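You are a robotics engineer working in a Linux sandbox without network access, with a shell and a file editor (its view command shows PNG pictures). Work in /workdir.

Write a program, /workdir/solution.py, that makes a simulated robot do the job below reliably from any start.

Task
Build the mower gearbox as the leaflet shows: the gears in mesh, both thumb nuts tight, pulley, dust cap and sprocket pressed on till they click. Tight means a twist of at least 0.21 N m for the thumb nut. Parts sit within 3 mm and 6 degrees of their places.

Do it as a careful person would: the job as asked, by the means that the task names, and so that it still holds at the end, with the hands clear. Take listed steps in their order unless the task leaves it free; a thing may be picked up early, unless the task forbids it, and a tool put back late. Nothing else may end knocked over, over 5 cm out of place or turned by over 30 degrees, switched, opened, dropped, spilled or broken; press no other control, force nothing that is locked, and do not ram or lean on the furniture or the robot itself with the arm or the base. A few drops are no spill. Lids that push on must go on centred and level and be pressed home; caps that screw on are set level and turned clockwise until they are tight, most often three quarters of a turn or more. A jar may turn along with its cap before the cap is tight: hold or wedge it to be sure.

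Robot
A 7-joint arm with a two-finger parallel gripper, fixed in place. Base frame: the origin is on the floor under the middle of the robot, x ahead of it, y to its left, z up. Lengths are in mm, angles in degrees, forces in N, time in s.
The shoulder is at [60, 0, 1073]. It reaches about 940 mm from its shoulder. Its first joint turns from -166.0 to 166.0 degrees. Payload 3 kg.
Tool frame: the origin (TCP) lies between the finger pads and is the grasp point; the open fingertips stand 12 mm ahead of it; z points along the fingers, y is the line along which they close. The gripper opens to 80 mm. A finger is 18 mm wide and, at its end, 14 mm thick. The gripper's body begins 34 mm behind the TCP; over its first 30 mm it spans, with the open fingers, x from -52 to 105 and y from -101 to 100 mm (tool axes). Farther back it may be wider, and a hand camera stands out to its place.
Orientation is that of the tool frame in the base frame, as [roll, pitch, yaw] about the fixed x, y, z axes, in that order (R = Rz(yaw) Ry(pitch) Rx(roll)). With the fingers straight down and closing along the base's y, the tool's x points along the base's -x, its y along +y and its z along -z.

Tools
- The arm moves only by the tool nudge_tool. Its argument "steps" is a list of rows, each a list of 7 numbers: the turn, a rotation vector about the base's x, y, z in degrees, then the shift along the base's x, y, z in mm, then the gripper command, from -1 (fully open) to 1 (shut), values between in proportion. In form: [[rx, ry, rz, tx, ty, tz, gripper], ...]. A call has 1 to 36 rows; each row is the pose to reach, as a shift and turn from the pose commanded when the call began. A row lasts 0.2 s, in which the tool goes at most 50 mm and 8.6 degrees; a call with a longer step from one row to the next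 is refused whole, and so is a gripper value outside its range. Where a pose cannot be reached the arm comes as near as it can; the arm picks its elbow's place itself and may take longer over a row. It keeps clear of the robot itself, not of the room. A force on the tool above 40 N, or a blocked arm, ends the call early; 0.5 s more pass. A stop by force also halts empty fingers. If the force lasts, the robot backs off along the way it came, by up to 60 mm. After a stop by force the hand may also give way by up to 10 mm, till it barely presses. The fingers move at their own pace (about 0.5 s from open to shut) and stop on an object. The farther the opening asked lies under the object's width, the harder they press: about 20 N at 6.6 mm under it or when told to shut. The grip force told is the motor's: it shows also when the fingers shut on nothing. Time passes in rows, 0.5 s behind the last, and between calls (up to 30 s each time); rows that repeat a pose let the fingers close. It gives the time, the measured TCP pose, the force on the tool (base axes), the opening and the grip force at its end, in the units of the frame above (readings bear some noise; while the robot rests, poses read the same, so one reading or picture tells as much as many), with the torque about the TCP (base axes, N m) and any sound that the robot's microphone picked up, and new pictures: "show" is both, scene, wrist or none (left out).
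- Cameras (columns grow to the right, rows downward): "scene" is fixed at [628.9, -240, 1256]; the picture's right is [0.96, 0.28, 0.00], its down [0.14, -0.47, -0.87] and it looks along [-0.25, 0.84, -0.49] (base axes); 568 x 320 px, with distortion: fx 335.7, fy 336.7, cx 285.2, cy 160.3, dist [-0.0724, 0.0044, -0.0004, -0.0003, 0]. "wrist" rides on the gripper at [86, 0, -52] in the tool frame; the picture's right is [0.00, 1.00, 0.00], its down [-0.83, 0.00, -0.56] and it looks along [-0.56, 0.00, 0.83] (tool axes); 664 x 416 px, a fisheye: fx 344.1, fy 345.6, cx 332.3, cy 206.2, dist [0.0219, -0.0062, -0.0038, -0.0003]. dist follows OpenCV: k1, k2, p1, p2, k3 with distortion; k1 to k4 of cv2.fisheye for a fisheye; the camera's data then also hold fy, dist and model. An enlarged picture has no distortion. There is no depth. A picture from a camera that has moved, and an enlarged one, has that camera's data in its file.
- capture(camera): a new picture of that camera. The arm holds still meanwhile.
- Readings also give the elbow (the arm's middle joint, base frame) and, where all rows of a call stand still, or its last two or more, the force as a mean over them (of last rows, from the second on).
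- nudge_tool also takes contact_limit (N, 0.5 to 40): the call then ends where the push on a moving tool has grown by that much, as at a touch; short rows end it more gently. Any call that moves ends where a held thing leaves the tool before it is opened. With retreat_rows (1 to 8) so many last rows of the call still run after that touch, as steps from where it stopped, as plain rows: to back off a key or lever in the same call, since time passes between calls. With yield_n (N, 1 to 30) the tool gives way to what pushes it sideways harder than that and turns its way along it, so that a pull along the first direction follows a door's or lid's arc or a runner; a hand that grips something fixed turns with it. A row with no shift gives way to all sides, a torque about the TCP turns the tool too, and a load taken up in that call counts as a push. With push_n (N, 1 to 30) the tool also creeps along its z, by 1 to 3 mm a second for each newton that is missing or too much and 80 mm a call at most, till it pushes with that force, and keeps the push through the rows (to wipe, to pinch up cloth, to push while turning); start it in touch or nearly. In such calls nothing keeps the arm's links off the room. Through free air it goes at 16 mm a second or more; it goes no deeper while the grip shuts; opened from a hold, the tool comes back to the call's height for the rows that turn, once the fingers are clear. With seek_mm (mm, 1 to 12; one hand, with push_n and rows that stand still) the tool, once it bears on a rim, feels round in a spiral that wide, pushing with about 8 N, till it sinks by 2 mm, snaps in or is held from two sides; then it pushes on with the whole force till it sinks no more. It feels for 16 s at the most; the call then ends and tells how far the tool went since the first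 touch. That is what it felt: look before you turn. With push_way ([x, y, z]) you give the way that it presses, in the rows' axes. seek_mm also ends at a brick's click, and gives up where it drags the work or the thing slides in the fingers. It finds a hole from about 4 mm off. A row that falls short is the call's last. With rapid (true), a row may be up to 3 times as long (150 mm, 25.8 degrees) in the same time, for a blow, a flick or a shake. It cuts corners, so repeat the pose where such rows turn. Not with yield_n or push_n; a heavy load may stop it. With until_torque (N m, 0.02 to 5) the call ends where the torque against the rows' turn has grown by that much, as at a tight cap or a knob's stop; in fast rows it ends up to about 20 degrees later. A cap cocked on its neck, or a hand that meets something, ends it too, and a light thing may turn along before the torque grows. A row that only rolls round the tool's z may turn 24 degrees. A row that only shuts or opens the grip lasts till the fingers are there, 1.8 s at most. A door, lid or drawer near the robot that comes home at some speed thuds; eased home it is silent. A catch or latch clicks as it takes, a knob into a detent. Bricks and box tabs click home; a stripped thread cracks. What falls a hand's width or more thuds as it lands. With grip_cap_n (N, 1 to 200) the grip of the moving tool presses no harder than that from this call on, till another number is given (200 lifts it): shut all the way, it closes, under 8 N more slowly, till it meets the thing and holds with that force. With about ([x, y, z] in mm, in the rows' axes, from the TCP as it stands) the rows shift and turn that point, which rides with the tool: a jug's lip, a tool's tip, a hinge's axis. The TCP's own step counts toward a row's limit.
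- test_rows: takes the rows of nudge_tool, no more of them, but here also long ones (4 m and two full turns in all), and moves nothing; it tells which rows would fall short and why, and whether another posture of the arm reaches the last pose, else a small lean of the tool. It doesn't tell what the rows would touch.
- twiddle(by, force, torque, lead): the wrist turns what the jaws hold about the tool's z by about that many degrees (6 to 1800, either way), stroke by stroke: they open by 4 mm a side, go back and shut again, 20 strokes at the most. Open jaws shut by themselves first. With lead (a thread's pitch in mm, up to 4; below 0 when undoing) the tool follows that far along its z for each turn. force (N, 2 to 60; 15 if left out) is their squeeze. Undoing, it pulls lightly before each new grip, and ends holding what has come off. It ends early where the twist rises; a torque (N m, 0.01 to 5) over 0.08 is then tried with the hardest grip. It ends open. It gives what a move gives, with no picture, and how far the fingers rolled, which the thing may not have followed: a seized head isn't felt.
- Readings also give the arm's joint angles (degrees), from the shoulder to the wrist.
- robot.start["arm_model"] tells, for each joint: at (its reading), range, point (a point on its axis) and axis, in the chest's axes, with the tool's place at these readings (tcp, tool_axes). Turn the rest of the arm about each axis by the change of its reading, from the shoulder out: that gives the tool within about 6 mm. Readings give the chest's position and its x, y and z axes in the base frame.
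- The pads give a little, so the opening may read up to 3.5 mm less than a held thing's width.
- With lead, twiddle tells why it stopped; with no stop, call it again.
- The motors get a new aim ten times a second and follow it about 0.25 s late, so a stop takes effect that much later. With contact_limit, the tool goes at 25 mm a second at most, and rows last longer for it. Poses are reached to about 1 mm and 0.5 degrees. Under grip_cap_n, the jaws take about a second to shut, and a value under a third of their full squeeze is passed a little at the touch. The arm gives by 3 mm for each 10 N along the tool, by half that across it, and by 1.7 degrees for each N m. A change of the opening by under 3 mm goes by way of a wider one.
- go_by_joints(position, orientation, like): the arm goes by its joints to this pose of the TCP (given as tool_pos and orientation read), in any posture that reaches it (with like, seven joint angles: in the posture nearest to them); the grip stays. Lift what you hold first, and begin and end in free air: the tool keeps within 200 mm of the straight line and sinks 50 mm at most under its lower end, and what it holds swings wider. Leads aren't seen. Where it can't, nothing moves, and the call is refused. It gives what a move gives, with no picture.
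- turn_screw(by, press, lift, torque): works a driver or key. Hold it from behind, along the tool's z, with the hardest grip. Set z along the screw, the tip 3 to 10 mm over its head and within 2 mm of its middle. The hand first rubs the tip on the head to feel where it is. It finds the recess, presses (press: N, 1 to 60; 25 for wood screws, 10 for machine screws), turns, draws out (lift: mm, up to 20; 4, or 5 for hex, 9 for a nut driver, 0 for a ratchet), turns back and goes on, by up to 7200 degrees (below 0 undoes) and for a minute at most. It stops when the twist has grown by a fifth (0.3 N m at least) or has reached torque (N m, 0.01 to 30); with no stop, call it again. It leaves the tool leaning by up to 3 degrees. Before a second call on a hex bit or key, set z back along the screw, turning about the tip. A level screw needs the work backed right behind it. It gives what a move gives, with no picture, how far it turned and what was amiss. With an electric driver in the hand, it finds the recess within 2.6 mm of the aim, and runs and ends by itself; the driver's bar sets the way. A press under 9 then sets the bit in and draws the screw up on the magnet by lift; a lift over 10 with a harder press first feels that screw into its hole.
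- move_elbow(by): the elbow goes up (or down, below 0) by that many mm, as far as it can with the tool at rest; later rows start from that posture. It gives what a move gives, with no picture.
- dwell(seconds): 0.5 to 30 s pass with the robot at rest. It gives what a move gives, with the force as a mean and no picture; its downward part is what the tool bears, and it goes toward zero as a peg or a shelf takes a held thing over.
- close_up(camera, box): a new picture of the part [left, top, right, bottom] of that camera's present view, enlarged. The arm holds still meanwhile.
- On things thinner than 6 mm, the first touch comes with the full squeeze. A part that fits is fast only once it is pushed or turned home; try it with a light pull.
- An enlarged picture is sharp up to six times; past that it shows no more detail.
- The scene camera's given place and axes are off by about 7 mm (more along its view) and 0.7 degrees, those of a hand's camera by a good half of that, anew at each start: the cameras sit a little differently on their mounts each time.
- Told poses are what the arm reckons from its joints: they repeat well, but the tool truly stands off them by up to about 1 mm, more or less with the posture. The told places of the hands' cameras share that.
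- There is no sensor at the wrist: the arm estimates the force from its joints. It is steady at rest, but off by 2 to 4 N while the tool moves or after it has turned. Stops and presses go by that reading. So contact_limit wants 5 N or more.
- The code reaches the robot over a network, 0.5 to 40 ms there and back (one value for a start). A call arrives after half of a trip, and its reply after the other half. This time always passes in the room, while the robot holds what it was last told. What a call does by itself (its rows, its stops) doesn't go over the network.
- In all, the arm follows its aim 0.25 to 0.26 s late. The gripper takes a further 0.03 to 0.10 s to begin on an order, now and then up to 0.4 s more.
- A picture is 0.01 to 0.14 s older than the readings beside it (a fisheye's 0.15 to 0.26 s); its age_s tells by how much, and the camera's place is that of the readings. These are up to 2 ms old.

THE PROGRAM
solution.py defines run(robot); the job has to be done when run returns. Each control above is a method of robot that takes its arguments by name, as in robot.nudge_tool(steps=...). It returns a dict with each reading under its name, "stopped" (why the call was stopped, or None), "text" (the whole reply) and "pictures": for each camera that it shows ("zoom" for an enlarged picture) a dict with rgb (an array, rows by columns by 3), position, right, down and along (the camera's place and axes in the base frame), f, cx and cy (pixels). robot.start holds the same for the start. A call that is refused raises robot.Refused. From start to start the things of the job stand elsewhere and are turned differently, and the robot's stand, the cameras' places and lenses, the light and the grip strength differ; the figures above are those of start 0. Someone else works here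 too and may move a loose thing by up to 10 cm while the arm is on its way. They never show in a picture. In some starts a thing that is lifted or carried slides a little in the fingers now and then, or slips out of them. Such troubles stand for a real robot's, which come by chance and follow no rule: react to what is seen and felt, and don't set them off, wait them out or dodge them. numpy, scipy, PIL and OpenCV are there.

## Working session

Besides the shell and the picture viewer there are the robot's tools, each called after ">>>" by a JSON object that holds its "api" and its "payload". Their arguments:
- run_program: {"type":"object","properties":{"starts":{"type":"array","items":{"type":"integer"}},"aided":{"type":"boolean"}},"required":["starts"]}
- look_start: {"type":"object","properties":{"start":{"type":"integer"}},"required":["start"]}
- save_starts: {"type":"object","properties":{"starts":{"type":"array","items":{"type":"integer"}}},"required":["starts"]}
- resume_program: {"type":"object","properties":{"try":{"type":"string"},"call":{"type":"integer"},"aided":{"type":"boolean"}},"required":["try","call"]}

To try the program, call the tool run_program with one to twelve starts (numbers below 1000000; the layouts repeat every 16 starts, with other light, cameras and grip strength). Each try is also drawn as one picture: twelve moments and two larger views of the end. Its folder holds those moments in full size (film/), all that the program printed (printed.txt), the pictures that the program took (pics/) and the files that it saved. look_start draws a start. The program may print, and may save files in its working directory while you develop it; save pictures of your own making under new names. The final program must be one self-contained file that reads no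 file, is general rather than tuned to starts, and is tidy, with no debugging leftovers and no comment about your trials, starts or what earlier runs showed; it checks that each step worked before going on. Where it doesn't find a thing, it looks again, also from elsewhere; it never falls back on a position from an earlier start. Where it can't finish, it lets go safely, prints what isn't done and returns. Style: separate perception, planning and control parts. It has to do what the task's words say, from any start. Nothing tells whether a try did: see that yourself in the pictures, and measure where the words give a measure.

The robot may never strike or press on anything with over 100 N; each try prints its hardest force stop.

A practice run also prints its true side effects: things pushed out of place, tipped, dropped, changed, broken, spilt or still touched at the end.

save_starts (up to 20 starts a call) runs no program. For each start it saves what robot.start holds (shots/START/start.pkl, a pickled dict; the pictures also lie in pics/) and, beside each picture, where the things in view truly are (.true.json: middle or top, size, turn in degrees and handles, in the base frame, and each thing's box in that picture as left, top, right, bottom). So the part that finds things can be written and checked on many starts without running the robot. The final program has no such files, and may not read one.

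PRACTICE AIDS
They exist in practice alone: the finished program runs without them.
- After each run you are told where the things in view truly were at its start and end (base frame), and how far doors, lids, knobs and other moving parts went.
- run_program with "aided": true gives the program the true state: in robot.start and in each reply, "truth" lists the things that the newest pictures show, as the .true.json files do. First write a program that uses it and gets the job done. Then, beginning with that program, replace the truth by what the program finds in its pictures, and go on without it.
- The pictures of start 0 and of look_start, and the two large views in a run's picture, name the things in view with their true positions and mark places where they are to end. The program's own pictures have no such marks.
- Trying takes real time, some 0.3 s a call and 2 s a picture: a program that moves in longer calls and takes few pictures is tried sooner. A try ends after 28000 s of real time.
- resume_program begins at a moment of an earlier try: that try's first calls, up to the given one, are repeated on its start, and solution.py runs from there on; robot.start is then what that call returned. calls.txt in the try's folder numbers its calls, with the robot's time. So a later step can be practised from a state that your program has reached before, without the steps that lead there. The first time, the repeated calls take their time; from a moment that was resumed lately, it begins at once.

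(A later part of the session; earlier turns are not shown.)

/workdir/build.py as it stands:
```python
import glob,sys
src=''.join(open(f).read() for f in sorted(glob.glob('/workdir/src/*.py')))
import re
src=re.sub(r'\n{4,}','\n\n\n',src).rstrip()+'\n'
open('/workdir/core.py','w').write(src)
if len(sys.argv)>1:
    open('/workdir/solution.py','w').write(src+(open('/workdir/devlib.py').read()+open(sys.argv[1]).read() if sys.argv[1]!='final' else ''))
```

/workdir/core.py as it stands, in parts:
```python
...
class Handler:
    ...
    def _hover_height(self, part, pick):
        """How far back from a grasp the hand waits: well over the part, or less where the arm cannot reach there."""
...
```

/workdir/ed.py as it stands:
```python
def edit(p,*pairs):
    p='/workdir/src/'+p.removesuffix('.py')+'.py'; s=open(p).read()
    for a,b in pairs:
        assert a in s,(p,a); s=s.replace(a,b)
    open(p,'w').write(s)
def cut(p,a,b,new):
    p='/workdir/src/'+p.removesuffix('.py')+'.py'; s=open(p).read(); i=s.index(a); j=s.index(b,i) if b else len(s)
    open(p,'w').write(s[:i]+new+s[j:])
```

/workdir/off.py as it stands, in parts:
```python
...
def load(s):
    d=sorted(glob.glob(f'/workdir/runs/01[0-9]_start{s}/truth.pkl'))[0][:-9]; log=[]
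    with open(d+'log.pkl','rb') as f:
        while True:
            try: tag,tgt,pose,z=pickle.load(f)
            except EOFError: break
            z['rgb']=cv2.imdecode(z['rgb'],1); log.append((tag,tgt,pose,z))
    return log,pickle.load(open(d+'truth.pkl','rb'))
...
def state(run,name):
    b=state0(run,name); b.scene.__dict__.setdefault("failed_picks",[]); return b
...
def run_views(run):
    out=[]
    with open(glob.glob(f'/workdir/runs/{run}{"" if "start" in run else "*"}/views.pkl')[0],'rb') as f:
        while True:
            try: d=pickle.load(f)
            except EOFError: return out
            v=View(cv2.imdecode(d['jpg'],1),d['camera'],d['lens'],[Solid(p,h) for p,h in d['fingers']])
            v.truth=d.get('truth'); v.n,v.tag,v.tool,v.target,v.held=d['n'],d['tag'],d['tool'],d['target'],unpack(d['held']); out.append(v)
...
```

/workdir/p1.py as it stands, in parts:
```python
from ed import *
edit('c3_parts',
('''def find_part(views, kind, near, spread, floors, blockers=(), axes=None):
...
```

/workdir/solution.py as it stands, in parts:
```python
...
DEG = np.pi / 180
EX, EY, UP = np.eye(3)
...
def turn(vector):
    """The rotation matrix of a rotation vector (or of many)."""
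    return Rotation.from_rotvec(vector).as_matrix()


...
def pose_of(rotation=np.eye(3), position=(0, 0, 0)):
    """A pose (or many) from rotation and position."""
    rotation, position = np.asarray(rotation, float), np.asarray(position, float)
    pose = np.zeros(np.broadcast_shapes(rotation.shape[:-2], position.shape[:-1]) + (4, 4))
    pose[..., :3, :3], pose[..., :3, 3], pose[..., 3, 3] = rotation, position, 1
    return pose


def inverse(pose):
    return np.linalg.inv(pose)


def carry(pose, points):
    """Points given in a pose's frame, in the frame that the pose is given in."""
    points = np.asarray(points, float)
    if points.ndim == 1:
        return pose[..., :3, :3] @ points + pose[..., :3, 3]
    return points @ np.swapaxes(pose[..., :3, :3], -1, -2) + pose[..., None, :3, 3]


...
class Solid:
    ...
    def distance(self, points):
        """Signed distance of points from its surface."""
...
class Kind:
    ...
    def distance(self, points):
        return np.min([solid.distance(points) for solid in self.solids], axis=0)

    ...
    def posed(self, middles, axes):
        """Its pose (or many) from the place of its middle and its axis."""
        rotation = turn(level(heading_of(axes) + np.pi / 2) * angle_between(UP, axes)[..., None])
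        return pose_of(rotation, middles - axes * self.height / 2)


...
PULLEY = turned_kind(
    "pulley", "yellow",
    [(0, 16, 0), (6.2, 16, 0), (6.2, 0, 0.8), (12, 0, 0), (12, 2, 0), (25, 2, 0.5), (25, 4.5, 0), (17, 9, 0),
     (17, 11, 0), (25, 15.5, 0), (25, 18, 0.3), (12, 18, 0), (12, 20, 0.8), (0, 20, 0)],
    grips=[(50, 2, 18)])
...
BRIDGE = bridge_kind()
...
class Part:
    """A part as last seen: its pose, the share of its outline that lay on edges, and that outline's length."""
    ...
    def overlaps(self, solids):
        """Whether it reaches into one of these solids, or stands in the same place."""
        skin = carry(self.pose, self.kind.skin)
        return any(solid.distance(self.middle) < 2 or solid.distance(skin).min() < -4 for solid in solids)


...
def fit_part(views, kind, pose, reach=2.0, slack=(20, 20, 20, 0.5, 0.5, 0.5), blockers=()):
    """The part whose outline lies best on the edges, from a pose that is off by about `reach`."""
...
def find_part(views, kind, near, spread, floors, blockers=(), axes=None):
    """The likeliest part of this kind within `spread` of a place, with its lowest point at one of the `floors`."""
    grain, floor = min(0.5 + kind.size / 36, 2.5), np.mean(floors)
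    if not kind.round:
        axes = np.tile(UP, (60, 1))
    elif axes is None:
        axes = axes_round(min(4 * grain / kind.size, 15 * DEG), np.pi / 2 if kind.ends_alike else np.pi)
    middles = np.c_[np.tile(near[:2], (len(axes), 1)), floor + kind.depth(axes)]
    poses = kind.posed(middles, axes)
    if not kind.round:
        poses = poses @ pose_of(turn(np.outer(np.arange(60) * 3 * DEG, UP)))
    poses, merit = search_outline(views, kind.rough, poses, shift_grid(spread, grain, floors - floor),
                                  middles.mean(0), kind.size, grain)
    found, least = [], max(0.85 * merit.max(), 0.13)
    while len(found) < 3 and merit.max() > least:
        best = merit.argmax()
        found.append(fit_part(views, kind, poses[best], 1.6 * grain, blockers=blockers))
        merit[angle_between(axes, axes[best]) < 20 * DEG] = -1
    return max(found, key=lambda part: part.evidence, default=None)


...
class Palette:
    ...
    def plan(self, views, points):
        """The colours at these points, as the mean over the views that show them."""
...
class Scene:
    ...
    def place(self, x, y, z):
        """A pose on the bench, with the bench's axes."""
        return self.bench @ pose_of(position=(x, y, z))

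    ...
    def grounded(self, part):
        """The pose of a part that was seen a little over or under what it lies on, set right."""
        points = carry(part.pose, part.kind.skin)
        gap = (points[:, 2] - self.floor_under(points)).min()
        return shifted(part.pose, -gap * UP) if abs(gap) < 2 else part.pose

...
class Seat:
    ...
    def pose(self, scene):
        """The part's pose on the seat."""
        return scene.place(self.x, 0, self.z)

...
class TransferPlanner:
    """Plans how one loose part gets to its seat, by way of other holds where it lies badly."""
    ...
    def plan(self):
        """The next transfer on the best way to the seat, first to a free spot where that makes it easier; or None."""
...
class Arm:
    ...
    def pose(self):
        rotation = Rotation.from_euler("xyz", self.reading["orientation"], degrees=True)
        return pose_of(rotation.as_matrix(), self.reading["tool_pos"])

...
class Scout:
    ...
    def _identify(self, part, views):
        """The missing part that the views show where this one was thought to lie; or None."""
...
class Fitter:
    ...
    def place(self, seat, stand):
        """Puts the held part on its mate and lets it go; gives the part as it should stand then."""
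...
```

```bash
cd /workdir; python3 - <<'EOF'
from ed import *
edit('c3_parts',('''        """Whether it reaches into one of these solids, or stands in the same place."""
        skin = carry(self.pose, self.kind.skin)
        return any(solid.distance(self.middle) < 2 or solid.distance(skin).min() < -4 for solid in solids)
''','''        """Whether it reaches into one of these solids, or stands in the same place; a plate's corners are cut off."""
        skin, depth = carry(self.pose, self.kind.skin), 4 if self.kind.round else 9
        return any(solid.distance(self.middle) < 2 or solid.distance(skin).min() < -depth for solid in solids)
'''),('''    return max(found, key=lambda part: part.evidence, default=None)
''','''    if not kind.round:
        found += [fit_part(views, kind, part.pose, blockers=blockers) for part in found]
    return max(found, key=lambda part: part.evidence, default=None)
'''))
EOF
python3 build.py; cat > t64.py <<'EOF'
from off import *
V=run_views('027_start501'); b=state('027_start501','done8'); S=b.scene; B=inverse(S.bench)
S.loose=[p for p in S.loose if p.kind is not BRIDGE]
views=[v for v in V if 507<=v.n<=512]
guess=Part(BRIDGE,S.bench@pose_of(turn(-54*DEG*UP),(-23,-133,8)))
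p=b.scout._identify(guess,views); print('bridge',carry(B,p.middle),p.support); S.loose.append(p); p.pose=S.grounded(p)
seat=b.to_do[0]; tr=TransferPlanner(b.mover.kinematics,S,p,seat.pose(S)).plan(); print(seat,tr and (tr.cost,len(tr.way),b.handler._hover_height(p,tr.pick)))
out=pickle.load(open('v/pul.pkl','rb'))
for i in range(0,len(out),2):
    s,name,v,t=out[i]
    if name!='belt pulley' or s==511: continue
    b=state(f'027_start{s}','done14'); S=b.scene; S.loose=[p for p in S.loose if p.kind is not PULLEY]
    for ax in (UP,-UP):
        p=b.scout._identify(Part(PULLEY,PULLEY.posed(np.array(t['centre'],float),ax)),[v,out[i+1][2]]); print(s,t['tilt'],p and (round(p.tilt/DEG),p.middle-t['centre']))
EOF
OMP_NUM_THREADS=1 timeout 200 python3 t64.py; cp -r src snap/src_028; python3 build.py final; python3 lint.py solution.py; python3 -c "import solution"; cp solution.py snap/solution_028.py; diff snap/solution_026.py solution.py | grep -c '^[<>]'; diff snap/solution_026.py solution.py | head -330
```

```text
bridge [ -14.79 -124.98    8.05] 0.8306871367943863
bridge plate at +0 mm along the base, 62 mm over the board (np.float64(2.5016816227315894), 0, np.float64(35.74840755044045))
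503 0 (1, array([-0.81,  2.01,  0.77]))
503 0 (1, array([-0.81,  2.  ,  0.78]))
503 180 (180, array([-1.64,  1.33,  0.57]))
503 180 (180, array([-1.63,  1.32,  0.76]))
505 0 (0, array([1.09, 0.64, 0.31]))
505 0 (0, array([1.09, 0.64, 0.31]))
505 180 (180, array([0.49, 0.62, 0.54]))
505 180 (180, array([0.51, 0.65, 0.66]))
502 0 (0, array([-1.05,  0.52,  0.56]))
502 0 (0, array([-1.05,  0.52,  0.56]))
502 0 (0, array([-1.05,  0.52,  0.56]))
502 0 (0, array([-1.05,  0.52,  0.56]))
no doc __post_init__
229
280a281
> LOW_FIXTURES = 13.5     # no rail, nest or block stands higher
318c319
< BORE, STUD, SHAFT_END = bore_outline(9.25), peg_outline(5, 10), peg_outline(6, 16)
---
> BORE, HUB_BORE, STUD, SHAFT_END = bore_outline(9.25), bore_outline(7), peg_outline(5, 10), peg_outline(6, 16)
838,840c839,841
<         """Whether it reaches into one of these solids, or stands in the same place."""
<         skin = carry(self.pose, self.kind.skin)
<         return any(solid.distance(self.middle) < 2 or solid.distance(skin).min() < -4 for solid in solids)
---
>         """Whether it reaches into one of these solids, or stands in the same place; a plate's corners are cut off."""
>         skin, depth = carry(self.pose, self.kind.skin), 4 if self.kind.round else 9
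>         return any(solid.distance(self.middle) < 2 or solid.distance(skin).min() < -depth for solid in solids)
862a864,874
> def ways_to_lie(kind, step, axes):
>     """Poses of a part with its middle over the origin and its lowest point level with it; with `axes`, only those."""
>     if kind.round:
>         axes = axes_round(step, np.pi / 2 if kind.ends_alike else np.pi) if axes is None else axes
>         return kind.posed(np.outer(kind.depth(axes), UP), axes)
>     rolls, pitches = (range(-75, 91, 15), (-9, 0, 9)) if axes is None else ([0], [0])
>     angles = list(itertools.product(rolls, pitches, range(0, 180, 3)))
>     rotations = Rotation.from_euler("xyz", angles, degrees=True).as_matrix()
>     return pose_of(rotations, np.outer(abs(rotations[:, 2]) @ kind.solids[0].half, UP) - rotations @ kind.middle)
> 
> 
866,875c878,881
<     if not kind.round:
<         axes = np.tile(UP, (60, 1))
<     elif axes is None:
<         axes = axes_round(min(4 * grain / kind.size, 15 * DEG), np.pi / 2 if kind.ends_alike else np.pi)
<     middles = np.c_[np.tile(near[:2], (len(axes), 1)), floor + kind.depth(axes)]
<     poses = kind.posed(middles, axes)
<     if not kind.round:
<         poses = poses @ pose_of(turn(np.outer(np.arange(60) * 3 * DEG, UP)))
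<     poses, merit = search_outline(views, kind.rough, poses, shift_grid(spread, grain, floors - floor),
<                                   middles.mean(0), kind.size, grain)
---
>     poses = shifted(ways_to_lie(kind, min(4 * grain / kind.size, 15 * DEG), axes), (*near[:2], floor))
>     axes, centre = poses[:, :3, 2], carry(poses, kind.middle).mean(0)
>     poses, merit = search_outline(views, kind.rough, poses, shift_grid(spread, grain, floors - floor), centre,
>                                   kind.size, grain)
880a887,888
>     if not kind.round:
>         found += [fit_part(views, kind, part.pose, blockers=blockers) for part in found]
883a892,905
> def right_way_up(views, part, expected):
>     """The pulley, whose two ends are alike but for the bore at its foot, with its axis the right way round.
> 
>     Where neither end faces up, it is taken to point as `expected`.
>     """
>     upward = np.copysign(1, part.axis[2]) * part.axis
>     face = part.kind.posed(part.middle + upward * part.kind.height, upward)
>     rim = fit_outline(views, HUB_BORE, face, (1.2, 0.9), np.zeros(3), (0.4, 0.4, 0.4, 1e-4, 1e-4, 1e-4))
>     support, length = edge_support(views, HUB_BORE, rim)
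>     if upward[2] > 0.7 and length > 20:
>         expected = -upward if support > 0.4 else upward
>     return replace(part, pose=part.kind.posed(part.middle, np.copysign(1, upward @ expected) * upward))
> 
> 
1150a1173
> LIFT = 28.0         # a part is raised by this much before it is moved sideways
1407c1430,1433
<     """The tool's pose in a part's frame, the width held, the lean against the part's axis, and the hold's cost."""
---
>     """The tool's pose in a part's frame, the width held, the lean against the part's axis, and the hold's cost.
> 
>     A hold that is not square may get narrower by up to `settling` as the part turns between the pads.
>     """
1412a1439
>     settling: float = 0.0
1440a1468,1489
> def pinches_of(kind, lying):
>     """The holds from any side, square or not, in which the pads meet opposite spots of a part that lies so."""
>     weight, grasps = carry(lying, kind.weight_z * UP), []
>     for heading, lean, aside, depth in itertools.product(
>             range(0, 360, 15), range(-30, 31, 15), (-4, 0, 4), (-2, 2, 6, 10, 14)):
>         rotation = tool_rotation(heading * DEG, lean * DEG)
>         pose = pose_of(rotation, weight - rotation @ (aside, 0, depth))
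>         points = carry(inverse(pose) @ lying, kind.skin)
>         x, y, z = points.T
>         padded, near = (abs(x) < 8.5) & (z > -5) & (z < FINGER_REACH - 1), (abs(x) < 12) & (z < FINGER_REACH + 3)
>         if padded.sum() < 4 or z.min() < -30:
>             continue
>         width, middle = np.ptp(y[padded]), (y[padded].min() + y[padded].max()) / 2
>         one, other = (points[padded & (side * (y - middle) > width / 2 - 0.7)].mean(0) for side in (-1, 1))
>         skew, bulge = angle_between(other - one, EY), np.ptp(y[near]) - width
>         if 10 < width < FULL_OPENING - 12 and skew < 25 * DEG and bulge < 3:
>             cost = 3 + 4 * skew + bulge / 2 + abs(aside) / 8 + abs(lean) / 30 + abs(depth - 3) / 8
>             centred = inverse(lying) @ pose @ pose_of(position=middle * EY)
>             grasps.append(Grasp(centred, 2 * np.ceil(width / 2), 0.0, cost, settling=width - 10))
>     return grasps
> 
> 
1442,1448c1491,1505
< def end_grasps_of(kind):
<     """The holds by a round part's two ends, in which it can be taken from beside a step or a tall thing."""
<     if not kind.round or kind in SHAFTS:
<         return []
<     rotations = [np.array([np.cross(side * UP, EX), side * UP, EX]).T for side in (1, -1)]
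<     return [Grasp(pose_of(rotation, kind.middle - back * EX), kind.height, np.pi / 2, 3 + back / 6)
<             for rotation in rotations for back in (0, 3, 6, 9)]
---
> def towing_grasps_of(kind):
>     """The holds across a plate, out to a skew one on its round end, in which the hand may lean and roll."""
>     (length, width, thickness), grasps = 2 * kind.solids[0].half, []
>     places = [(aside, 0) for aside in (0, 32, 64)] + [(length / 2 - 14, skew) for skew in range(-30, 31, 15)]
>     body = hand_points(0)[hand_points(0)[:, 2] < -30]
>     for (aside, skew), heading, lean, roll, bite in itertools.product(
>             places, (0, 180), range(-45, 46, 15), range(-24, 25, 8), (5.5, 8, 11, 14)):
>         rotation = turn(roll * DEG * EX) @ tool_rotation((heading + skew) * DEG, lean * DEG)
>         corner = rotation @ (-np.sign(lean) * 9.5, 0, FINGER_REACH)
>         pose = pose_of(rotation, np.array([aside, skew / 7, thickness - bite]) - corner * (0.7, 1, 1))
>         borne = bite - width / 2 * abs(np.sin(roll * DEG)) > 4
>         if borne and kind.distance(carry(pose, body[::3])).min() > 3:
>             cost = aside / 50 + abs(skew) / 12 + abs(roll) / 12 + abs(lean) / 40 + 8 / bite
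>             grasps.append(Grasp(pose, width + abs(skew) / 8, lean * DEG, cost, settling=abs(skew) / 8))
>     return grasps
1524c1581,1584
<     """How a part is taken and where it is put: on its seat or, with `resting`, down again to lie as that part."""
---
>     """How a part is taken and where it is put: on its seat or, with `resting`, down again to lie as that part.
> 
>     A part that is towed is drawn through the tool poses of `way`.
>     """
1529a1590
>     way: list = ()
1545a1607,1608
>         if not self.part.kind.round:
>             return self.direct(self.part) or self.towing()
1551c1614
<         return transfer
---
>         return transfer or self.freeing()
1571a1635,1695
>     def freeing(self):
>         """The best transfer that pinches the part out of a corner and lays it where it can go on from; or None."""
>         part, kind, picks = self.part, self.part.kind, []
>         axis = turn(part.tilt * EY) @ UP
>         lying = pose_of(turn(part.tilt * EY), UP * kind.depth(axis) - axis * kind.height / 2)
>         frame = pose_of(turn(heading_of(part.axis) * UP), part.middle - UP * kind.depth(axis)) @ lying
>         pinches = pinches_of(kind, lying)
>         for width in {grasp.width for grasp in pinches}:
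>             grasps = [grasp for grasp in pinches if grasp.width == width]
>             poses = frame @ np.array([grasp.pose for grasp in grasps])
>             costs = [grasp.cost for grasp in grasps] + self._discouragement(poses)
>             stands = find_stands(self.kinematics, self.terrain, poses, costs, np.arange(len(poses)), width + 7)
>             picks += [(grasps[index], stand) for index, stand in stands]
>         rest = min(releases_of(kind), key=lambda release: abs(release[0] - part.tilt))[1]
>         transfers = [transfer for grasp, pick in sorted(picks, key=lambda pair: pair[1].cost)[:2]
>                      for transfer in self._set_downs(part, grasp, pick, lying, rest, 40)]
>         return next((transfer for transfer in transfers if self.onward(transfer.resting)[0]), None)
> 
>     def towing(self):
>         """The best transfer that draws a plate to where it can be taken by its middle; or None."""
>         kind, grasps = self.part.kind, towing_grasps_of(self.part.kind)
>         frames = self.part.pose @ spins_of(kind)
>         poses = (frames[:, None] @ np.array([grasp.pose for grasp in grasps])).reshape(-1, 4, 4)
>         costs = np.tile([grasp.cost for grasp in grasps], 2) + self._discouragement(poses)
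>         picks = find_stands(self.kinematics, self.terrain, poses, costs, np.arange(len(poses)), grasps[0].width + 14)
>         ends = np.array([index // len(grasps) for index, _ in picks])
>         tows = [self._tow(grasps[picks[k][0] % len(grasps)], picks[k][1], swerve * DEG, draw)
>                 for end in (0, 1) for k in np.flatnonzero(ends == end)[:20:5]
>                 for swerve, draw in itertools.product(range(-45, 46, 15), range(0, 201, 40))]
>         onward = [(tow, self.direct(tow.resting)) for tow in sorted(filter(None, tows), key=lambda tow: tow.cost)[:80]]
>         ranked = sorted((pair for pair in onward if pair[1]), key=lambda pair: pair[0].cost + pair[1].cost)
>         return ranked[0][0] if ranked else None
> 
>     def _tow(self, grasp, pick, swerve, draw):
>         """The transfer that swings a plate about its free end and then draws it lengthwise; None where it snags.
> 
>         The free end may trail over the low fixtures.
>         """
>         kind, plate, floor = self.part.kind, pick.pose @ inverse(grasp.pose), self.scene.bench[2, 3]
>         tail, heading = carry(plate, -kind.radius * EX), heading_of(plate[:3, 0]) + swerve
>         moves = [turned(np.eye(4), share * swerve * UP, tail) for share in np.linspace(0, 1, 7)]
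>         moves = np.array(moves + [shifted(moves[-1], step * level(heading)) for step in range(10, draw + 1, 10)])
>         way = shifted(moves @ pick.pose, LIFT * approach_of(pick.pose))
>         underside = plan_grid((-112, 112), (-14, 14), 7).reshape(-1, 3)
>         swept = carry(moves[1:] @ plate, underside)
>         swept[..., 2] = np.maximum(swept[..., 2] + LIFT * ramp(underside[:, 0], -kind.radius, kind.radius),
>                                    floor + LOW_FIXTURES)
>         ground = swept[-1, :, 2] - self.terrain.headroom(swept[-1], 1)
>         if (self.terrain.headroom(swept, 0).min() < -2 or ground.max() > floor + LOW_FIXTURES
>                 or carry(self.terrain.to_bench, swept[-1])[:, 1].min() < TABLE_EDGE_Y
>                 or not self.terrain.room(way, hand_points(pick.opening), 1).all()):
>             return None
>         resting = Part(kind, pose_of(turn(heading * UP), (*(moves[-1] @ plate)[:2, 3], ground.max())))
>         body = np.vstack([hand_points(pick.opening), carry(inverse(grasp.pose), kind.skin)])
>         place = shifted(way[-1], -self.terrain.headroom(carry(way[-1], body), 0).min() * UP)
>         angles, awkward = postures(self.kinematics, self.terrain, place[None], pick.angles)
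>         cost = awkward[0] + abs(swerve) + draw / 100 + (ground.max() - np.median(ground)) / 8
>         if cost >= 99:
>             return None
>         return Transfer(grasp, pick, Stand(place, angles[0], pick.opening, cost), resting, list(way))
> 
1618,1619c1742,1743
<         for (_, stand), failed in itertools.product(found, self.scene.failed_picks):
<             stand.cost += 3 * (np.abs(stand.pose - failed)[:3] < (0.3, 0.3, 0.3, 12)).all()
---
>         for _, stand in found:
>             stand.cost += self._discouragement(stand.pose)
1621a1746,1750
>     def _discouragement(self, poses):
>         """What it costs that a pose of the tool (or each of many) is like those in which picks have failed."""
>         misses = poses[..., None, :3, :] - np.reshape(self.scene.failed_picks, (-1, 4, 4))[:, :3]
>         return 3 * (np.abs(misses) < (0.3, 0.3, 0.3, 12)).all((-2, -1)).sum(-1)
> 
1628c1757
<         grasps = grasps_of(kind) + end_grasps_of(kind)
---
>         grasps = grasps_of(kind)
1968c2097,2098
<         return max(rivals, key=lambda rival: rival.evidence, default=None)
---
>         seen = max(rivals, key=lambda rival: rival.evidence, default=None)
>         return right_way_up(views, seen, part.axis) if seen and seen.kind is PULLEY else seen
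1996d2125
<     LIFT = 28.0
2026c2155
<         height = max(carry(part.pose, kind.skin)[:, 2].max() - pick.pose[2, 3], 0) + 35
---
>         height = self._hover_height(part, pick)
2036c2165
<         if abs(arm.width + self.PAD_GIVE - transfer.grasp.width) > 3.5:
---
>         if not -3.5 <= transfer.grasp.width - arm.width - self.PAD_GIVE <= 3.5 + transfer.grasp.settling:
2042c2171
<         self.rise(self.LIFT)
---
>         self.rise(LIFT)
2044a2174,2182
>     def _hover_height(self, part, pick):
>         """How far back from a grasp the hand waits: well over the part, or less where the arm cannot reach there."""
>         top = carry(part.pose, part.kind.skin)[:, 2].max()
>         heights = (max(top - pick.pose[2, 3], 0) + 35) * np.array([1, 0.8, 0.65, 0.5])
>         poses = shifted(pick.pose, heights[:, None] * approach_of(pick.pose, part))
>         able = self.mover.kinematics.solve(poses, pick.angles)[1]
>         able[1:] &= Terrain(self.scene).room(poses[1:], self.mover.hand, 2) == 2
>         return heights[able.argmax()]
> 
2058a2197,2205
>     def tow(self, transfer):
>         """Draws the held part along its way, as far as it follows, and sets it down there."""
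>         arm, place, resting = self.arm, transfer.place, transfer.resting
>         if not arm.move(*transfer.way, stride=10, contact_limit=15):
>             short = arm.pose @ inverse(transfer.way[-1])
>             place, resting = replace(place, pose=short @ place.pose), replace(resting, pose=short @ resting.pose)
>         self.check_hold()
>         self._lower(place, resting)
> 
2060,2061c2207
<         """Lowers the held part onto a free spot till it touches, and lets it go."""
<         arm = self.arm
---
>         """Carries the held part to a free spot and sets it down there."""
2062a2209,2213
>         self._lower(place, resting)
> 
>     def _lower(self, place, resting):
>         """Lowers the held part till it touches, and lets it go."""
>         arm = self.arm
2258a2410
>     SAME_TROUBLES = 6
2275c2427
<         seat, reason = self.to_do[0], "it kept needing another hold"
---
>         seat, reason, troubles = self.to_do[0], "it kept needing another hold", []
2287a2440,2442
>                 troubles.append(str(trouble))
>                 if troubles.count(str(trouble)) == self.SAME_TROUBLES:
>                     break
2311c2466,2468
<         if transfer.resting:
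---
>         if transfer.way:
>             self.handler.tow(transfer)
>         elif transfer.resting:
```

>>> {"api": "run_program", "payload": {"starts": [600,601,602,603,604,605,606,607,608,609], "aided": false}}

```text
start 600: the program ran to its end; ended at 2237 s after 817 calls; force stops 0; side effects: none; picture: runs/028_start600/film.png
truly, at the start (base frame, mm): flanged bush middle [310.0, 354.0, 763.0], turned -112.0 degrees; flanged bush middle [250.0, 375.0, 749.0], turned 33.0 degrees; flanged bush middle [314.0, 295.0, 749.0], turned 120.0 degrees; flanged bush middle [489.0, 109.0, 749.0], turned -3.0 degrees; flanged bush middle [751.0, 404.0, 749.0], turned 93.0 degrees; flanged bush middle [675.0, 344.0, 763.0], turned -8.0 degrees; pinion shaft middle [381.0, 726.0, 782.0], turned 48.0 degrees; double gear shaft middle [254.0, 707.0, 796.0], turned -45.0 degrees; large gear shaft middle [130.0, 749.0, 773.0], turned -130.0 degrees; pillar middle [650.0, 485.0, 760.0], turned -54.0 degrees; pillar middle [559.0, 117.0, 774.0], turned -132.0 degrees; bridge plate middle [339.0, 396.0, 771.0], turned -45.0 degrees; thumb nut middle [508.0, 324.0, 764.0], turned 172.0 degrees; thumb nut middle [646.0, 422.0, 764.0], turned 151.0 degrees; belt pulley middle [655.0, 224.0, 764.0], turned -133.0 degrees; dust cap middle [401.0, 243.0, 750.0], turned 84.0 degrees
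truly, at the end (base frame, mm): flanged bush middle [478.0, 469.0, 775.0], turned 99.0 degrees; flanged bush middle [478.0, 469.0, 825.0], turned -46.0 degrees; flanged bush middle [447.0, 501.0, 825.0], turned 146.0 degrees; flanged bush middle [415.0, 533.0, 825.0], turned 2.0 degrees; flanged bush middle [415.0, 534.0, 775.0], turned -49.0 degrees; pinion shaft middle [415.0, 534.0, 810.0], turned 33.0 degrees; double gear shaft middle [447.0, 501.0, 810.0], turned -26.0 degrees; large gear shaft middle [478.0, 469.0, 810.0], turned 170.0 degrees; pillar middle [516.0, 431.0, 796.0], turned -111.0 degrees; bridge plate middle [446.0, 501.0, 821.0], turned -45.0 degrees; thumb nut middle [516.0, 430.0, 836.0], turned -58.0 degrees; thumb nut middle [376.0, 573.0, 836.0], turned -76.0 degrees; belt pulley middle [415.0, 534.0, 846.0], turned -107.0 degrees; dust cap middle [447.0, 501.0, 846.0], turned 159.0 degrees; drive sprocket middle [478.0, 469.0, 846.0], turned -82.0 degrees; gearbox base middle [446.0, 502.0, 794.0], turned -45.0 degrees
The gearbox is built.

start 601: the program ran to its end; ended at 1436 s after 607 calls; force stops 0; side effects: none; picture: runs/028_start601/film.png
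truly, at the start (base frame, mm): flanged bush middle [51.0, 754.0, 763.0], turned -105.0 degrees; flanged bush middle [121.0, 433.0, 749.0], turned -111.0 degrees; flanged bush middle [552.0, 458.0, 763.0], turned -26.0 degrees; flanged bush middle [448.0, 412.0, 763.0], turned 37.0 degrees; flanged bush middle [604.0, 436.0, 751.0], turned 142.0 degrees; flanged bush middle [369.0, 184.0, 749.0], turned -74.0 degrees; pinion shaft middle [282.0, 756.0, 782.0], turned -97.0 degrees; double gear shaft middle [78.0, 833.0, 779.0], turned -116.0 degrees; large gear shaft middle [76.0, 525.0, 796.0], turned -144.0 degrees; pillar middle [293.0, 248.0, 760.0], turned -85.0 degrees; pillar middle [466.0, 533.0, 774.0], turned 148.0 degrees; bridge plate middle [233.0, 431.0, 771.0], turned -45.0 degrees; thumb nut middle [356.0, 668.0, 764.0], turned -34.0 degrees; thumb nut middle [426.0, 571.0, 764.0], turned 87.0 degrees; belt pulley middle [645.0, 376.0, 764.0], turned 4.0 degrees; dust cap middle [556.0, 286.0, 764.0], turned 125.0 degrees
truly, at the end (base frame, mm): flanged bush middle [309.0, 568.0, 775.0], turned 158.0 degrees; flanged bush middle [309.0, 568.0, 825.0], turned -82.0 degrees; flanged bush middle [372.0, 504.0, 775.0], turned 161.0 degrees; flanged bush middle [341.0, 536.0, 825.0], turned -180.0 degrees; flanged bush middle [372.0, 504.0, 825.0], turned -24.0 degrees; pinion shaft middle [309.0, 568.0, 810.0], turned -102.0 degrees; double gear shaft middle [341.0, 536.0, 810.0], turned 74.0 degrees; large gear shaft middle [372.0, 504.0, 810.0], turned -134.0 degrees; pillar middle [411.0, 466.0, 796.0], turned -32.0 degrees; pillar middle [269.0, 607.0, 796.0], turned 56.0 degrees; bridge plate middle [340.0, 536.0, 821.0], turned -45.0 degrees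; thumb nut middle [269.0, 608.0, 836.0], turned -56.0 degrees; thumb nut middle [411.0, 466.0, 836.0], turned 75.0 degrees; belt pulley middle [309.0, 568.0, 846.0], turned 68.0 degrees; dust cap middle [341.0, 536.0, 846.0], turned -159.0 degrees; drive sprocket middle [372.0, 504.0, 846.0], turned -97.0 degrees
The gearbox is built.

start 602: the program ran to its end; ended at 1877 s after 701 calls; force stops 0; side effects: none; picture: runs/028_start602/film.png
truly, at the start (base frame, mm): flanged bush middle [344.0, 277.0, 749.0], turned 22.0 degrees; flanged bush middle [326.0, 501.0, 763.0], turned -45.0 degrees; flanged bush middle [505.0, 632.0, 749.0], turned -164.0 degrees; flanged bush middle [140.0, 570.0, 763.0], turned 61.0 degrees; flanged bush middle [690.0, 223.0, 752.0], turned -147.0 degrees; flanged bush middle [581.0, 580.0, 749.0], turned 166.0 degrees; pinion shaft middle [411.0, 711.0, 782.0], turned -138.0 degrees; double gear shaft middle [152.0, 716.0, 796.0], turned 165.0 degrees; large gear shaft middle [371.0, 779.0, 772.0], turned -59.0 degrees; pillar middle [455.0, 692.0, 760.0], turned -25.0 degrees; pillar middle [730.0, 365.0, 774.0], turned -46.0 degrees; bridge plate middle [339.0, 396.0, 771.0], turned -45.0 degrees; thumb nut middle [626.0, 207.0, 764.0], turned 93.0 degrees; thumb nut middle [601.0, 154.0, 764.0], turned -171.0 degrees; belt pulley middle [615.0, 515.0, 755.0], turned -146.0 degrees; dust cap middle [535.0, 366.0, 764.0], turned -170.0 degrees
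truly, at the end (base frame, mm): flanged bush middle [414.0, 534.0, 825.0], turned 62.0 degrees; flanged bush middle [414.0, 534.0, 775.0], turned -116.0 degrees; flanged bush middle [477.0, 469.0, 775.0], turned -101.0 degrees; flanged bush middle [445.0, 502.0, 825.0], turned 132.0 degrees; flanged bush middle [477.0, 470.0, 825.0], turned -134.0 degrees; pinion shaft middle [414.0, 534.0, 810.0], turned -147.0 degrees; double gear shaft middle [445.0, 502.0, 810.0], turned -175.0 degrees; large gear shaft middle [477.0, 470.0, 810.0], turned -25.0 degrees; pillar middle [516.0, 430.0, 796.0], turned -99.0 degrees; pillar middle [376.0, 572.0, 796.0], turned 14.0 degrees; bridge plate middle [445.0, 501.0, 821.0], turned -45.0 degrees; thumb nut middle [375.0, 572.0, 836.0], turned -112.0 degrees; thumb nut middle [516.0, 430.0, 836.0], turned -30.0 degrees; belt pulley middle [414.0, 534.0, 846.0], turned -126.0 degrees; dust cap middle [445.0, 502.0, 846.0], turned -26.0 degrees; drive sprocket middle [477.0, 470.0, 846.0], turned -71.0 degrees
The thumb nut needs another go: the part slipped out of the fingers.
The gearbox is built.

start 603: the program ran to its end; ended at 1486 s after 558 calls; force stops 0; side effects: none; picture: runs/028_start603/film.png
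truly, at the start (base frame, mm): flanged bush middle [416.0, 631.0, 749.0], turned -9.0 degrees; flanged bush middle [651.0, 345.0, 763.0], turned 152.0 degrees; flanged bush middle [322.0, 222.0, 749.0], turned -42.0 degrees; flanged bush middle [735.0, 84.0, 763.0], turned 4.0 degrees; flanged bush middle [267.0, 294.0, 749.0], turned 30.0 degrees; flanged bush middle [664.0, 278.0, 763.0], turned -94.0 degrees; pinion shaft middle [537.0, 533.0, 782.0], turned 52.0 degrees; double gear shaft middle [235.0, 367.0, 796.0], turned -67.0 degrees; large gear shaft middle [279.0, 470.0, 796.0], turned -45.0 degrees; pillar middle [800.0, 250.0, 760.0], turned -150.0 degrees; pillar middle [576.0, 477.0, 760.0], turned 27.0 degrees; bridge plate middle [410.0, 255.0, 771.0], turned -45.0 degrees; thumb nut middle [593.0, 416.0, 764.0], turned 0.0 degrees; thumb nut middle [641.0, 8.0, 764.0], turned 173.0 degrees; belt pulley middle [740.0, 226.0, 764.0], turned -159.0 degrees; dust cap middle [517.0, 76.0, 764.0], turned 179.0 degrees
truly, at the end (base frame, mm): flanged bush middle [486.0, 392.0, 825.0], turned -50.0 degrees; flanged bush middle [518.0, 360.0, 825.0], turned -82.0 degrees; flanged bush middle [549.0, 328.0, 775.0], turned 103.0 degrees; flanged bush middle [549.0, 328.0, 825.0], turned -20.0 degrees; flanged bush middle [486.0, 393.0, 775.0], turned -136.0 degrees; pinion shaft middle [486.0, 393.0, 810.0], turned 47.0 degrees; double gear shaft middle [518.0, 360.0, 810.0], turned -137.0 degrees; large gear shaft middle [549.0, 328.0, 810.0], turned -105.0 degrees; pillar middle [447.0, 431.0, 796.0], turned -82.0 degrees; pillar middle [587.0, 289.0, 796.0], turned -79.0 degrees; bridge plate middle [517.0, 360.0, 821.0], turned -46.0 degrees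; thumb nut middle [587.0, 289.0, 836.0], turned -54.0 degrees; thumb nut middle [447.0, 431.0, 836.0], turned -3.0 degrees; belt pulley middle [486.0, 393.0, 846.0], turned 176.0 degrees; dust cap middle [518.0, 360.0, 846.0], turned 154.0 degrees; drive sprocket middle [549.0, 328.0, 846.0], turned -66.0 degrees
The gearbox is built.

start 604: the program ran to its end; ended at 1647 s after 761 calls; force stops 0; side effects: none; picture: runs/028_start604/film.png
truly, at the start (base frame, mm): flanged bush middle [379.0, 296.0, 763.0], turned -65.0 degrees; flanged bush middle [450.0, 265.0, 763.0], turned -40.0 degrees; flanged bush middle [461.0, 696.0, 749.0], turned -42.0 degrees; flanged bush middle [153.0, 487.0, 749.0], turned -179.0 degrees; flanged bush middle [392.0, 668.0, 763.0], turned 7.0 degrees; flanged bush middle [474.0, 592.0, 763.0], turned -158.0 degrees; pinion shaft middle [267.0, 789.0, 796.0], turned 120.0 degrees; double gear shaft middle [170.0, 817.0, 782.0], turned -180.0 degrees; large gear shaft middle [173.0, 647.0, 796.0], turned -45.0 degrees; pillar middle [556.0, 598.0, 760.0], turned -51.0 degrees; pillar middle [691.0, 457.0, 760.0], turned -62.0 degrees; bridge plate middle [304.0, 431.0, 771.0], turned -45.0 degrees; thumb nut middle [551.0, 521.0, 764.0], turned 17.0 degrees; thumb nut middle [641.0, 388.0, 764.0], turned 69.0 degrees; belt pulley middle [286.0, 344.0, 756.0], turned 80.0 degrees; dust cap middle [192.0, 408.0, 750.0], turned 165.0 degrees
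truly, at the end (base frame, mm): flanged bush middle [379.0, 570.0, 825.0], turned -25.0 degrees; flanged bush middle [410.0, 538.0, 825.0], turned -155.0 degrees; flanged bush middle [442.0, 506.0, 825.0], turned -167.0 degrees; flanged bush middle [442.0, 506.0, 775.0], turned 42.0 degrees; flanged bush middle [379.0, 570.0, 775.0], turned 144.0 degrees; pinion shaft middle [379.0, 570.0, 810.0], turned 101.0 degrees; double gear shaft middle [410.0, 538.0, 810.0], turned -162.0 degrees; large gear shaft middle [442.0, 506.0, 810.0], turned -32.0 degrees; pillar middle [340.0, 609.0, 796.0], turned -20.0 degrees; pillar middle [481.0, 467.0, 796.0], turned -1.0 degrees; bridge plate middle [410.0, 538.0, 821.0], turned -45.0 degrees; thumb nut middle [481.0, 467.0, 836.0], turned 15.0 degrees; thumb nut middle [340.0, 608.0, 836.0], turned -128.0 degrees; belt pulley middle [379.0, 570.0, 846.0], turned 103.0 degrees; dust cap middle [410.0, 538.0, 846.0], turned 73.0 degrees; drive sprocket middle [442.0, 506.0, 846.0], turned 24.0 degrees
The bush needs another go: the part is no longer where it was.
The bush needs another go: the part slipped out of the fingers.
The gearbox is built.

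start 605: the program ran to its end; ended at 1697 s after 785 calls; force stops 0; side effects: none; picture: runs/028_start605/film.png
truly, at the start (base frame, mm): flanged bush middle [502.0, 693.0, 751.0], turned 176.0 degrees; flanged bush middle [522.0, 595.0, 763.0], turned 139.0 degrees; flanged bush middle [380.0, 732.0, 763.0], turned -169.0 degrees; flanged bush middle [628.0, 118.0, 763.0], turned 101.0 degrees; flanged bush middle [320.0, 380.0, 749.0], turned 101.0 degrees; flanged bush middle [711.0, 385.0, 763.0], turned -40.0 degrees; pinion shaft middle [649.0, 543.0, 782.0], turned -121.0 degrees; double gear shaft middle [242.0, 500.0, 796.0], turned -157.0 degrees; large gear shaft middle [279.0, 612.0, 796.0], turned -45.0 degrees; pillar middle [517.0, 220.0, 774.0], turned -167.0 degrees; pillar middle [753.0, 271.0, 774.0], turned -13.0 degrees; bridge plate middle [410.0, 396.0, 771.0], turned -45.0 degrees; thumb nut middle [377.0, 309.0, 750.0], turned 29.0 degrees; thumb nut middle [716.0, 515.0, 750.0], turned 118.0 degrees; belt pulley middle [537.0, 303.0, 764.0], turned -50.0 degrees; dust cap middle [699.0, 179.0, 764.0], turned -105.0 degrees
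truly, at the end (base frame, mm): flanged bush middle [549.0, 471.0, 825.0], turned -25.0 degrees; flanged bush middle [517.0, 503.0, 825.0], turned -149.0 degrees; flanged bush middle [549.0, 471.0, 775.0], turned -88.0 degrees; pinion shaft middle [485.0, 535.0, 810.0], turned -111.0 degrees; double gear shaft middle [517.0, 503.0, 810.0], turned -132.0 degrees; large gear shaft middle [549.0, 471.0, 810.0], turned -121.0 degrees; pillar middle [446.0, 573.0, 796.0], turned -107.0 degrees; pillar middle [587.0, 432.0, 796.0], turned -50.0 degrees; bridge plate middle [517.0, 503.0, 821.0], turned -45.0 degrees; thumb nut middle [446.0, 573.0, 836.0], turned 160.0 degrees; thumb nut middle [588.0, 432.0, 836.0], turned -93.0 degrees; belt pulley middle [485.0, 535.0, 846.0], turned -5.0 degrees; dust cap middle [517.0, 503.0, 846.0], turned -20.0 degrees; drive sprocket middle [549.0, 471.0, 846.0], turned -129.0 degrees; gearbox base middle [517.0, 502.0, 794.0], turned -45.0 degrees; gearbox board middle [481.0, 467.0, 755.0], turned -45.0 degrees
The bush needs another go: the part slipped out of the fingers.
The gearbox is built.

start 606: the program ran to its end; ended at 1488 s after 632 calls; force stops 0; side effects: none; picture: runs/028_start606/film.png
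truly, at the start (base frame, mm): flanged bush middle [132.0, 805.0, 763.0], turned 87.0 degrees; flanged bush middle [450.0, 600.0, 763.0], turned -39.0 degrees; flanged bush middle [387.0, 339.0, 763.0], turned -22.0 degrees; flanged bush middle [155.0, 472.0, 749.0], turned -121.0 degrees; flanged bush middle [235.0, 426.0, 763.0], turned -165.0 degrees; flanged bush middle [445.0, 415.0, 763.0], turned -179.0 degrees; pinion shaft middle [123.0, 518.0, 782.0], turned 175.0 degrees; double gear shaft middle [364.0, 723.0, 796.0], turned -147.0 degrees; large gear shaft middle [138.0, 682.0, 796.0], turned -45.0 degrees; pillar middle [454.0, 697.0, 760.0], turned -73.0 degrees; pillar middle [464.0, 177.0, 760.0], turned 88.0 degrees; bridge plate middle [269.0, 467.0, 771.0], turned -45.0 degrees; thumb nut middle [402.0, 653.0, 764.0], turned 14.0 degrees; thumb nut middle [633.0, 402.0, 764.0], turned -98.0 degrees; belt pulley middle [560.0, 571.0, 755.0], turned 85.0 degrees; dust cap middle [600.0, 335.0, 764.0], turned 37.0 degrees
truly, at the end (base frame, mm): flanged bush middle [407.0, 540.0, 825.0], turned 63.0 degrees; flanged bush middle [344.0, 604.0, 775.0], turned -9.0 degrees; flanged bush middle [344.0, 604.0, 825.0], turned 7.0 degrees; flanged bush middle [375.0, 572.0, 825.0], turned -81.0 degrees; flanged bush middle [407.0, 540.0, 775.0], turned -100.0 degrees; pinion shaft middle [344.0, 604.0, 810.0], turned 160.0 degrees; double gear shaft middle [376.0, 572.0, 810.0], turned -118.0 degrees; large gear shaft middle [407.0, 540.0, 810.0], turned -24.0 degrees; pillar middle [446.0, 501.0, 796.0], turned 16.0 degrees; pillar middle [304.0, 642.0, 796.0], turned 160.0 degrees; bridge plate middle [375.0, 572.0, 821.0], turned -45.0 degrees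; thumb nut middle [446.0, 501.0, 836.0], turned -28.0 degrees; thumb nut middle [304.0, 643.0, 836.0], turned 52.0 degrees; belt pulley middle [344.0, 604.0, 846.0], turned -165.0 degrees; dust cap middle [376.0, 572.0, 846.0], turned 92.0 degrees; drive sprocket middle [407.0, 540.0, 846.0], turned -88.0 degrees
The gearbox is built.

start 607: the program ran to its end; ended at 1659 s after 614 calls; force stops 0; side effects: none; picture: runs/028_start607/film.png
truly, at the start (base frame, mm): flanged bush middle [365.0, 653.0, 763.0], turned -111.0 degrees; flanged bush middle [100.0, 613.0, 763.0], turned 125.0 degrees; flanged bush middle [325.0, 343.0, 763.0], turned -92.0 degrees; flanged bush middle [12.0, 582.0, 763.0], turned 143.0 degrees; flanged bush middle [513.0, 549.0, 749.0], turned -62.0 degrees; flanged bush middle [519.0, 465.0, 763.0], turned 157.0 degrees; pinion shaft middle [214.0, 776.0, 796.0], turned -52.0 degrees; double gear shaft middle [281.0, 732.0, 796.0], turned -32.0 degrees; large gear shaft middle [67.0, 682.0, 796.0], turned -45.0 degrees; pillar middle [461.0, 529.0, 774.0], turned 84.0 degrees; pillar middle [535.0, 340.0, 774.0], turned -100.0 degrees; bridge plate middle [198.0, 467.0, 771.0], turned -45.0 degrees; thumb nut middle [565.0, 415.0, 764.0], turned 121.0 degrees; thumb nut middle [218.0, 334.0, 750.0], turned -115.0 degrees; belt pulley middle [392.0, 357.0, 764.0], turned -45.0 degrees; dust cap middle [416.0, 584.0, 764.0], turned 77.0 degrees
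truly, at the end (base frame, mm): flanged bush middle [274.0, 604.0, 825.0], turned 128.0 degrees; flanged bush middle [274.0, 605.0, 775.0], turned -167.0 degrees; flanged bush middle [305.0, 572.0, 825.0], turned 144.0 degrees; flanged bush middle [337.0, 540.0, 825.0], turned -17.0 degrees; pinion shaft middle [274.0, 605.0, 810.0], turned -62.0 degrees; double gear shaft middle [306.0, 572.0, 810.0], turned -7.0 degrees; large gear shaft middle [337.0, 540.0, 810.0], turned -35.0 degrees; pillar middle [234.0, 643.0, 796.0], turned 124.0 degrees; pillar middle [375.0, 501.0, 796.0], turned -38.0 degrees; bridge plate middle [305.0, 572.0, 821.0], turned -46.0 degrees; thumb nut middle [235.0, 643.0, 836.0], turned -84.0 degrees; thumb nut middle [375.0, 501.0, 836.0], turned 11.0 degrees; belt pulley middle [274.0, 605.0, 846.0], turned -30.0 degrees; dust cap middle [306.0, 572.0, 846.0], turned -72.0 degrees; drive sprocket middle [337.0, 540.0, 846.0], turned 100.0 degrees; gearbox base middle [305.0, 572.0, 794.0], turned -45.0 degrees
The bush needs another go: the part slipped out of the fingers.
The gearbox is built.

start 608: the program ran to its end; ended at 1586 s after 685 calls; force stops 0; side effects: none; picture: runs/028_start608/film.png
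truly, at the start (base frame, mm): flanged bush middle [188.0, 789.0, 763.0], turned 134.0 degrees; flanged bush middle [328.0, 767.0, 763.0], turned -165.0 degrees; flanged bush middle [557.0, 660.0, 749.0], turned -42.0 degrees; flanged bush middle [272.0, 643.0, 763.0], turned 108.0 degrees; flanged bush middle [470.0, 339.0, 763.0], turned 36.0 degrees; flanged bush middle [578.0, 204.0, 763.0], turned 150.0 degrees; pinion shaft middle [179.0, 582.0, 796.0], turned -178.0 degrees; double gear shaft middle [398.0, 797.0, 782.0], turned 138.0 degrees; large gear shaft middle [209.0, 682.0, 796.0], turned -45.0 degrees; pillar middle [506.0, 644.0, 774.0], turned 102.0 degrees; pillar middle [738.0, 419.0, 774.0], turned -22.0 degrees; bridge plate middle [339.0, 467.0, 771.0], turned -45.0 degrees; thumb nut middle [552.0, 576.0, 764.0], turned -1.0 degrees; thumb nut middle [668.0, 493.0, 764.0], turned -77.0 degrees; belt pulley middle [344.0, 361.0, 756.0], turned 79.0 degrees; dust cap middle [221.0, 474.0, 750.0], turned -94.0 degrees
truly, at the end (base frame, mm): flanged bush middle [414.0, 605.0, 825.0], turned 89.0 degrees; flanged bush middle [446.0, 573.0, 825.0], turned -150.0 degrees; flanged bush middle [478.0, 541.0, 825.0], turned -177.0 degrees; flanged bush middle [478.0, 541.0, 775.0], turned -138.0 degrees; flanged bush middle [414.0, 605.0, 775.0], turned 123.0 degrees; pinion shaft middle [414.0, 606.0, 810.0], turned 163.0 degrees; double gear shaft middle [446.0, 574.0, 810.0], turned 166.0 degrees; large gear shaft middle [478.0, 541.0, 810.0], turned -31.0 degrees; pillar middle [376.0, 644.0, 796.0], turned -10.0 degrees; pillar middle [517.0, 502.0, 796.0], turned 53.0 degrees; bridge plate middle [446.0, 573.0, 821.0], turned -45.0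 degrees; thumb nut middle [516.0, 502.0, 836.0], turned -49.0 degrees; thumb nut middle [376.0, 644.0, 836.0], turned 72.0 degrees; belt pulley middle [414.0, 606.0, 846.0], turned 122.0 degrees; dust cap middle [446.0, 574.0, 846.0], turned -40.0 degrees; drive sprocket middle [478.0, 541.0, 846.0], turned 102.0 degrees
The gearbox is built.

start 609: the program ran to its end; ended at 1451 s after 634 calls; force stops 0; side effects: none; picture: runs/028_start609/film.png
truly, at the start (base frame, mm): flanged bush middle [379.0, 158.0, 749.0], turned -78.0 degrees; flanged bush middle [763.0, 271.0, 749.0], turned -123.0 degrees; flanged bush middle [547.0, 311.0, 763.0], turned -138.0 degrees; flanged bush middle [388.0, -140.0, 749.0], turned -106.0 degrees; flanged bush middle [736.0, 72.0, 751.0], turned 152.0 degrees; flanged bush middle [735.0, -161.0, 751.0], turned 41.0 degrees; pinion shaft middle [737.0, 196.0, 782.0], turned -58.0 degrees; double gear shaft middle [627.0, 545.0, 777.0], turned 124.0 degrees; large gear shaft middle [530.0, 385.0, 796.0], turned -90.0 degrees; pillar middle [528.0, -214.0, 774.0], turned -151.0 degrees; pillar middle [739.0, 28.0, 760.0], turned 69.0 degrees; bridge plate middle [470.0, 140.0, 771.0], turned -90.0 degrees; thumb nut middle [447.0, -155.0, 764.0], turned 146.0 degrees; thumb nut middle [764.0, -31.0, 750.0], turned -77.0 degrees; belt pulley middle [530.0, -75.0, 764.0], turned -90.0 degrees; dust cap middle [440.0, -79.0, 764.0], turned 102.0 degrees
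truly, at the end (base frame, mm): flanged bush middle [620.0, 185.0, 825.0], turned -45.0 degrees; flanged bush middle [620.0, 185.0, 775.0], turned 20.0 degrees; flanged bush middle [620.0, 140.0, 825.0], turned -53.0 degrees; flanged bush middle [620.0, 95.0, 825.0], turned -115.0 degrees; pinion shaft middle [620.0, 185.0, 810.0], turned -57.0 degrees; double gear shaft middle [620.0, 140.0, 810.0], turned 163.0 degrees; large gear shaft middle [620.0, 95.0, 810.0], turned -82.0 degrees; pillar middle [619.0, 40.0, 796.0], turned 108.0 degrees; bridge plate middle [620.0, 140.0, 821.0], turned -90.0 degrees; thumb nut middle [619.0, 40.0, 836.0], turned -38.0 degrees; thumb nut middle [620.0, 240.0, 836.0], turned 67.0 degrees; belt pulley middle [620.0, 185.0, 846.0], turned 0.0 degrees; dust cap middle [620.0, 140.0, 846.0], turned -149.0 degrees; drive sprocket middle [620.0, 95.0, 846.0], turned -24.0 degrees; gearbox base middle [620.0, 140.0, 794.0], turned -90.0 degrees; gearbox board middle [570.0, 140.0, 755.0], turned -90.0 degrees
The bush needs another go: the part is no longer where it was.
The gearbox is built.
```

```bash
cd /workdir; cmp solution.py snap/solution_028.py && cmp solution.py runs/028_start600/solution.py && echo identical; grep -n -i -E "truth|open\(|pickle|trial|debug|TODO|start [0-9]" solution.py; awk 'length>120' solution.py | wc -l; ls runs/028_start600/film | tail -4; python3 - <<'EOF'
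import cv2,numpy as np
ims=[]
for s in range(600,610):
    im=cv2.imread(f'runs/028_start{s}/film.png'); h,w=im.shape[:2]
    if s==600: print(im.shape)
    ims.append(im)
import glob
out=[]
for s in range(600,610):
    f=sorted(glob.glob(f'runs/028_start{s}/pics/*zoom*.png'))[-1:] or sorted(glob.glob(f'runs/028_start{s}/pics/*.png'))[-1:]
    f=max(glob.glob(f'runs/028_start{s}/pics/*.png'),key=lambda p:int(p.split('/')[-1].split('_')[0]))
    im=cv2.resize(cv2.imread(f),(360,360)); cv2.putText(im,str(s),(8,24),0,0.8,(255,255,255),2); out.append(im)
cv2.imwrite('v/end.png',np.vstack([np.hstack(out[:5]),np.hstack(out[5:])]))
EOF
```

```text
identical
0
08_1221s.png
09_1443s.png
10_1983s.png
11_2237s.png
(1000, 1280, 3)
```

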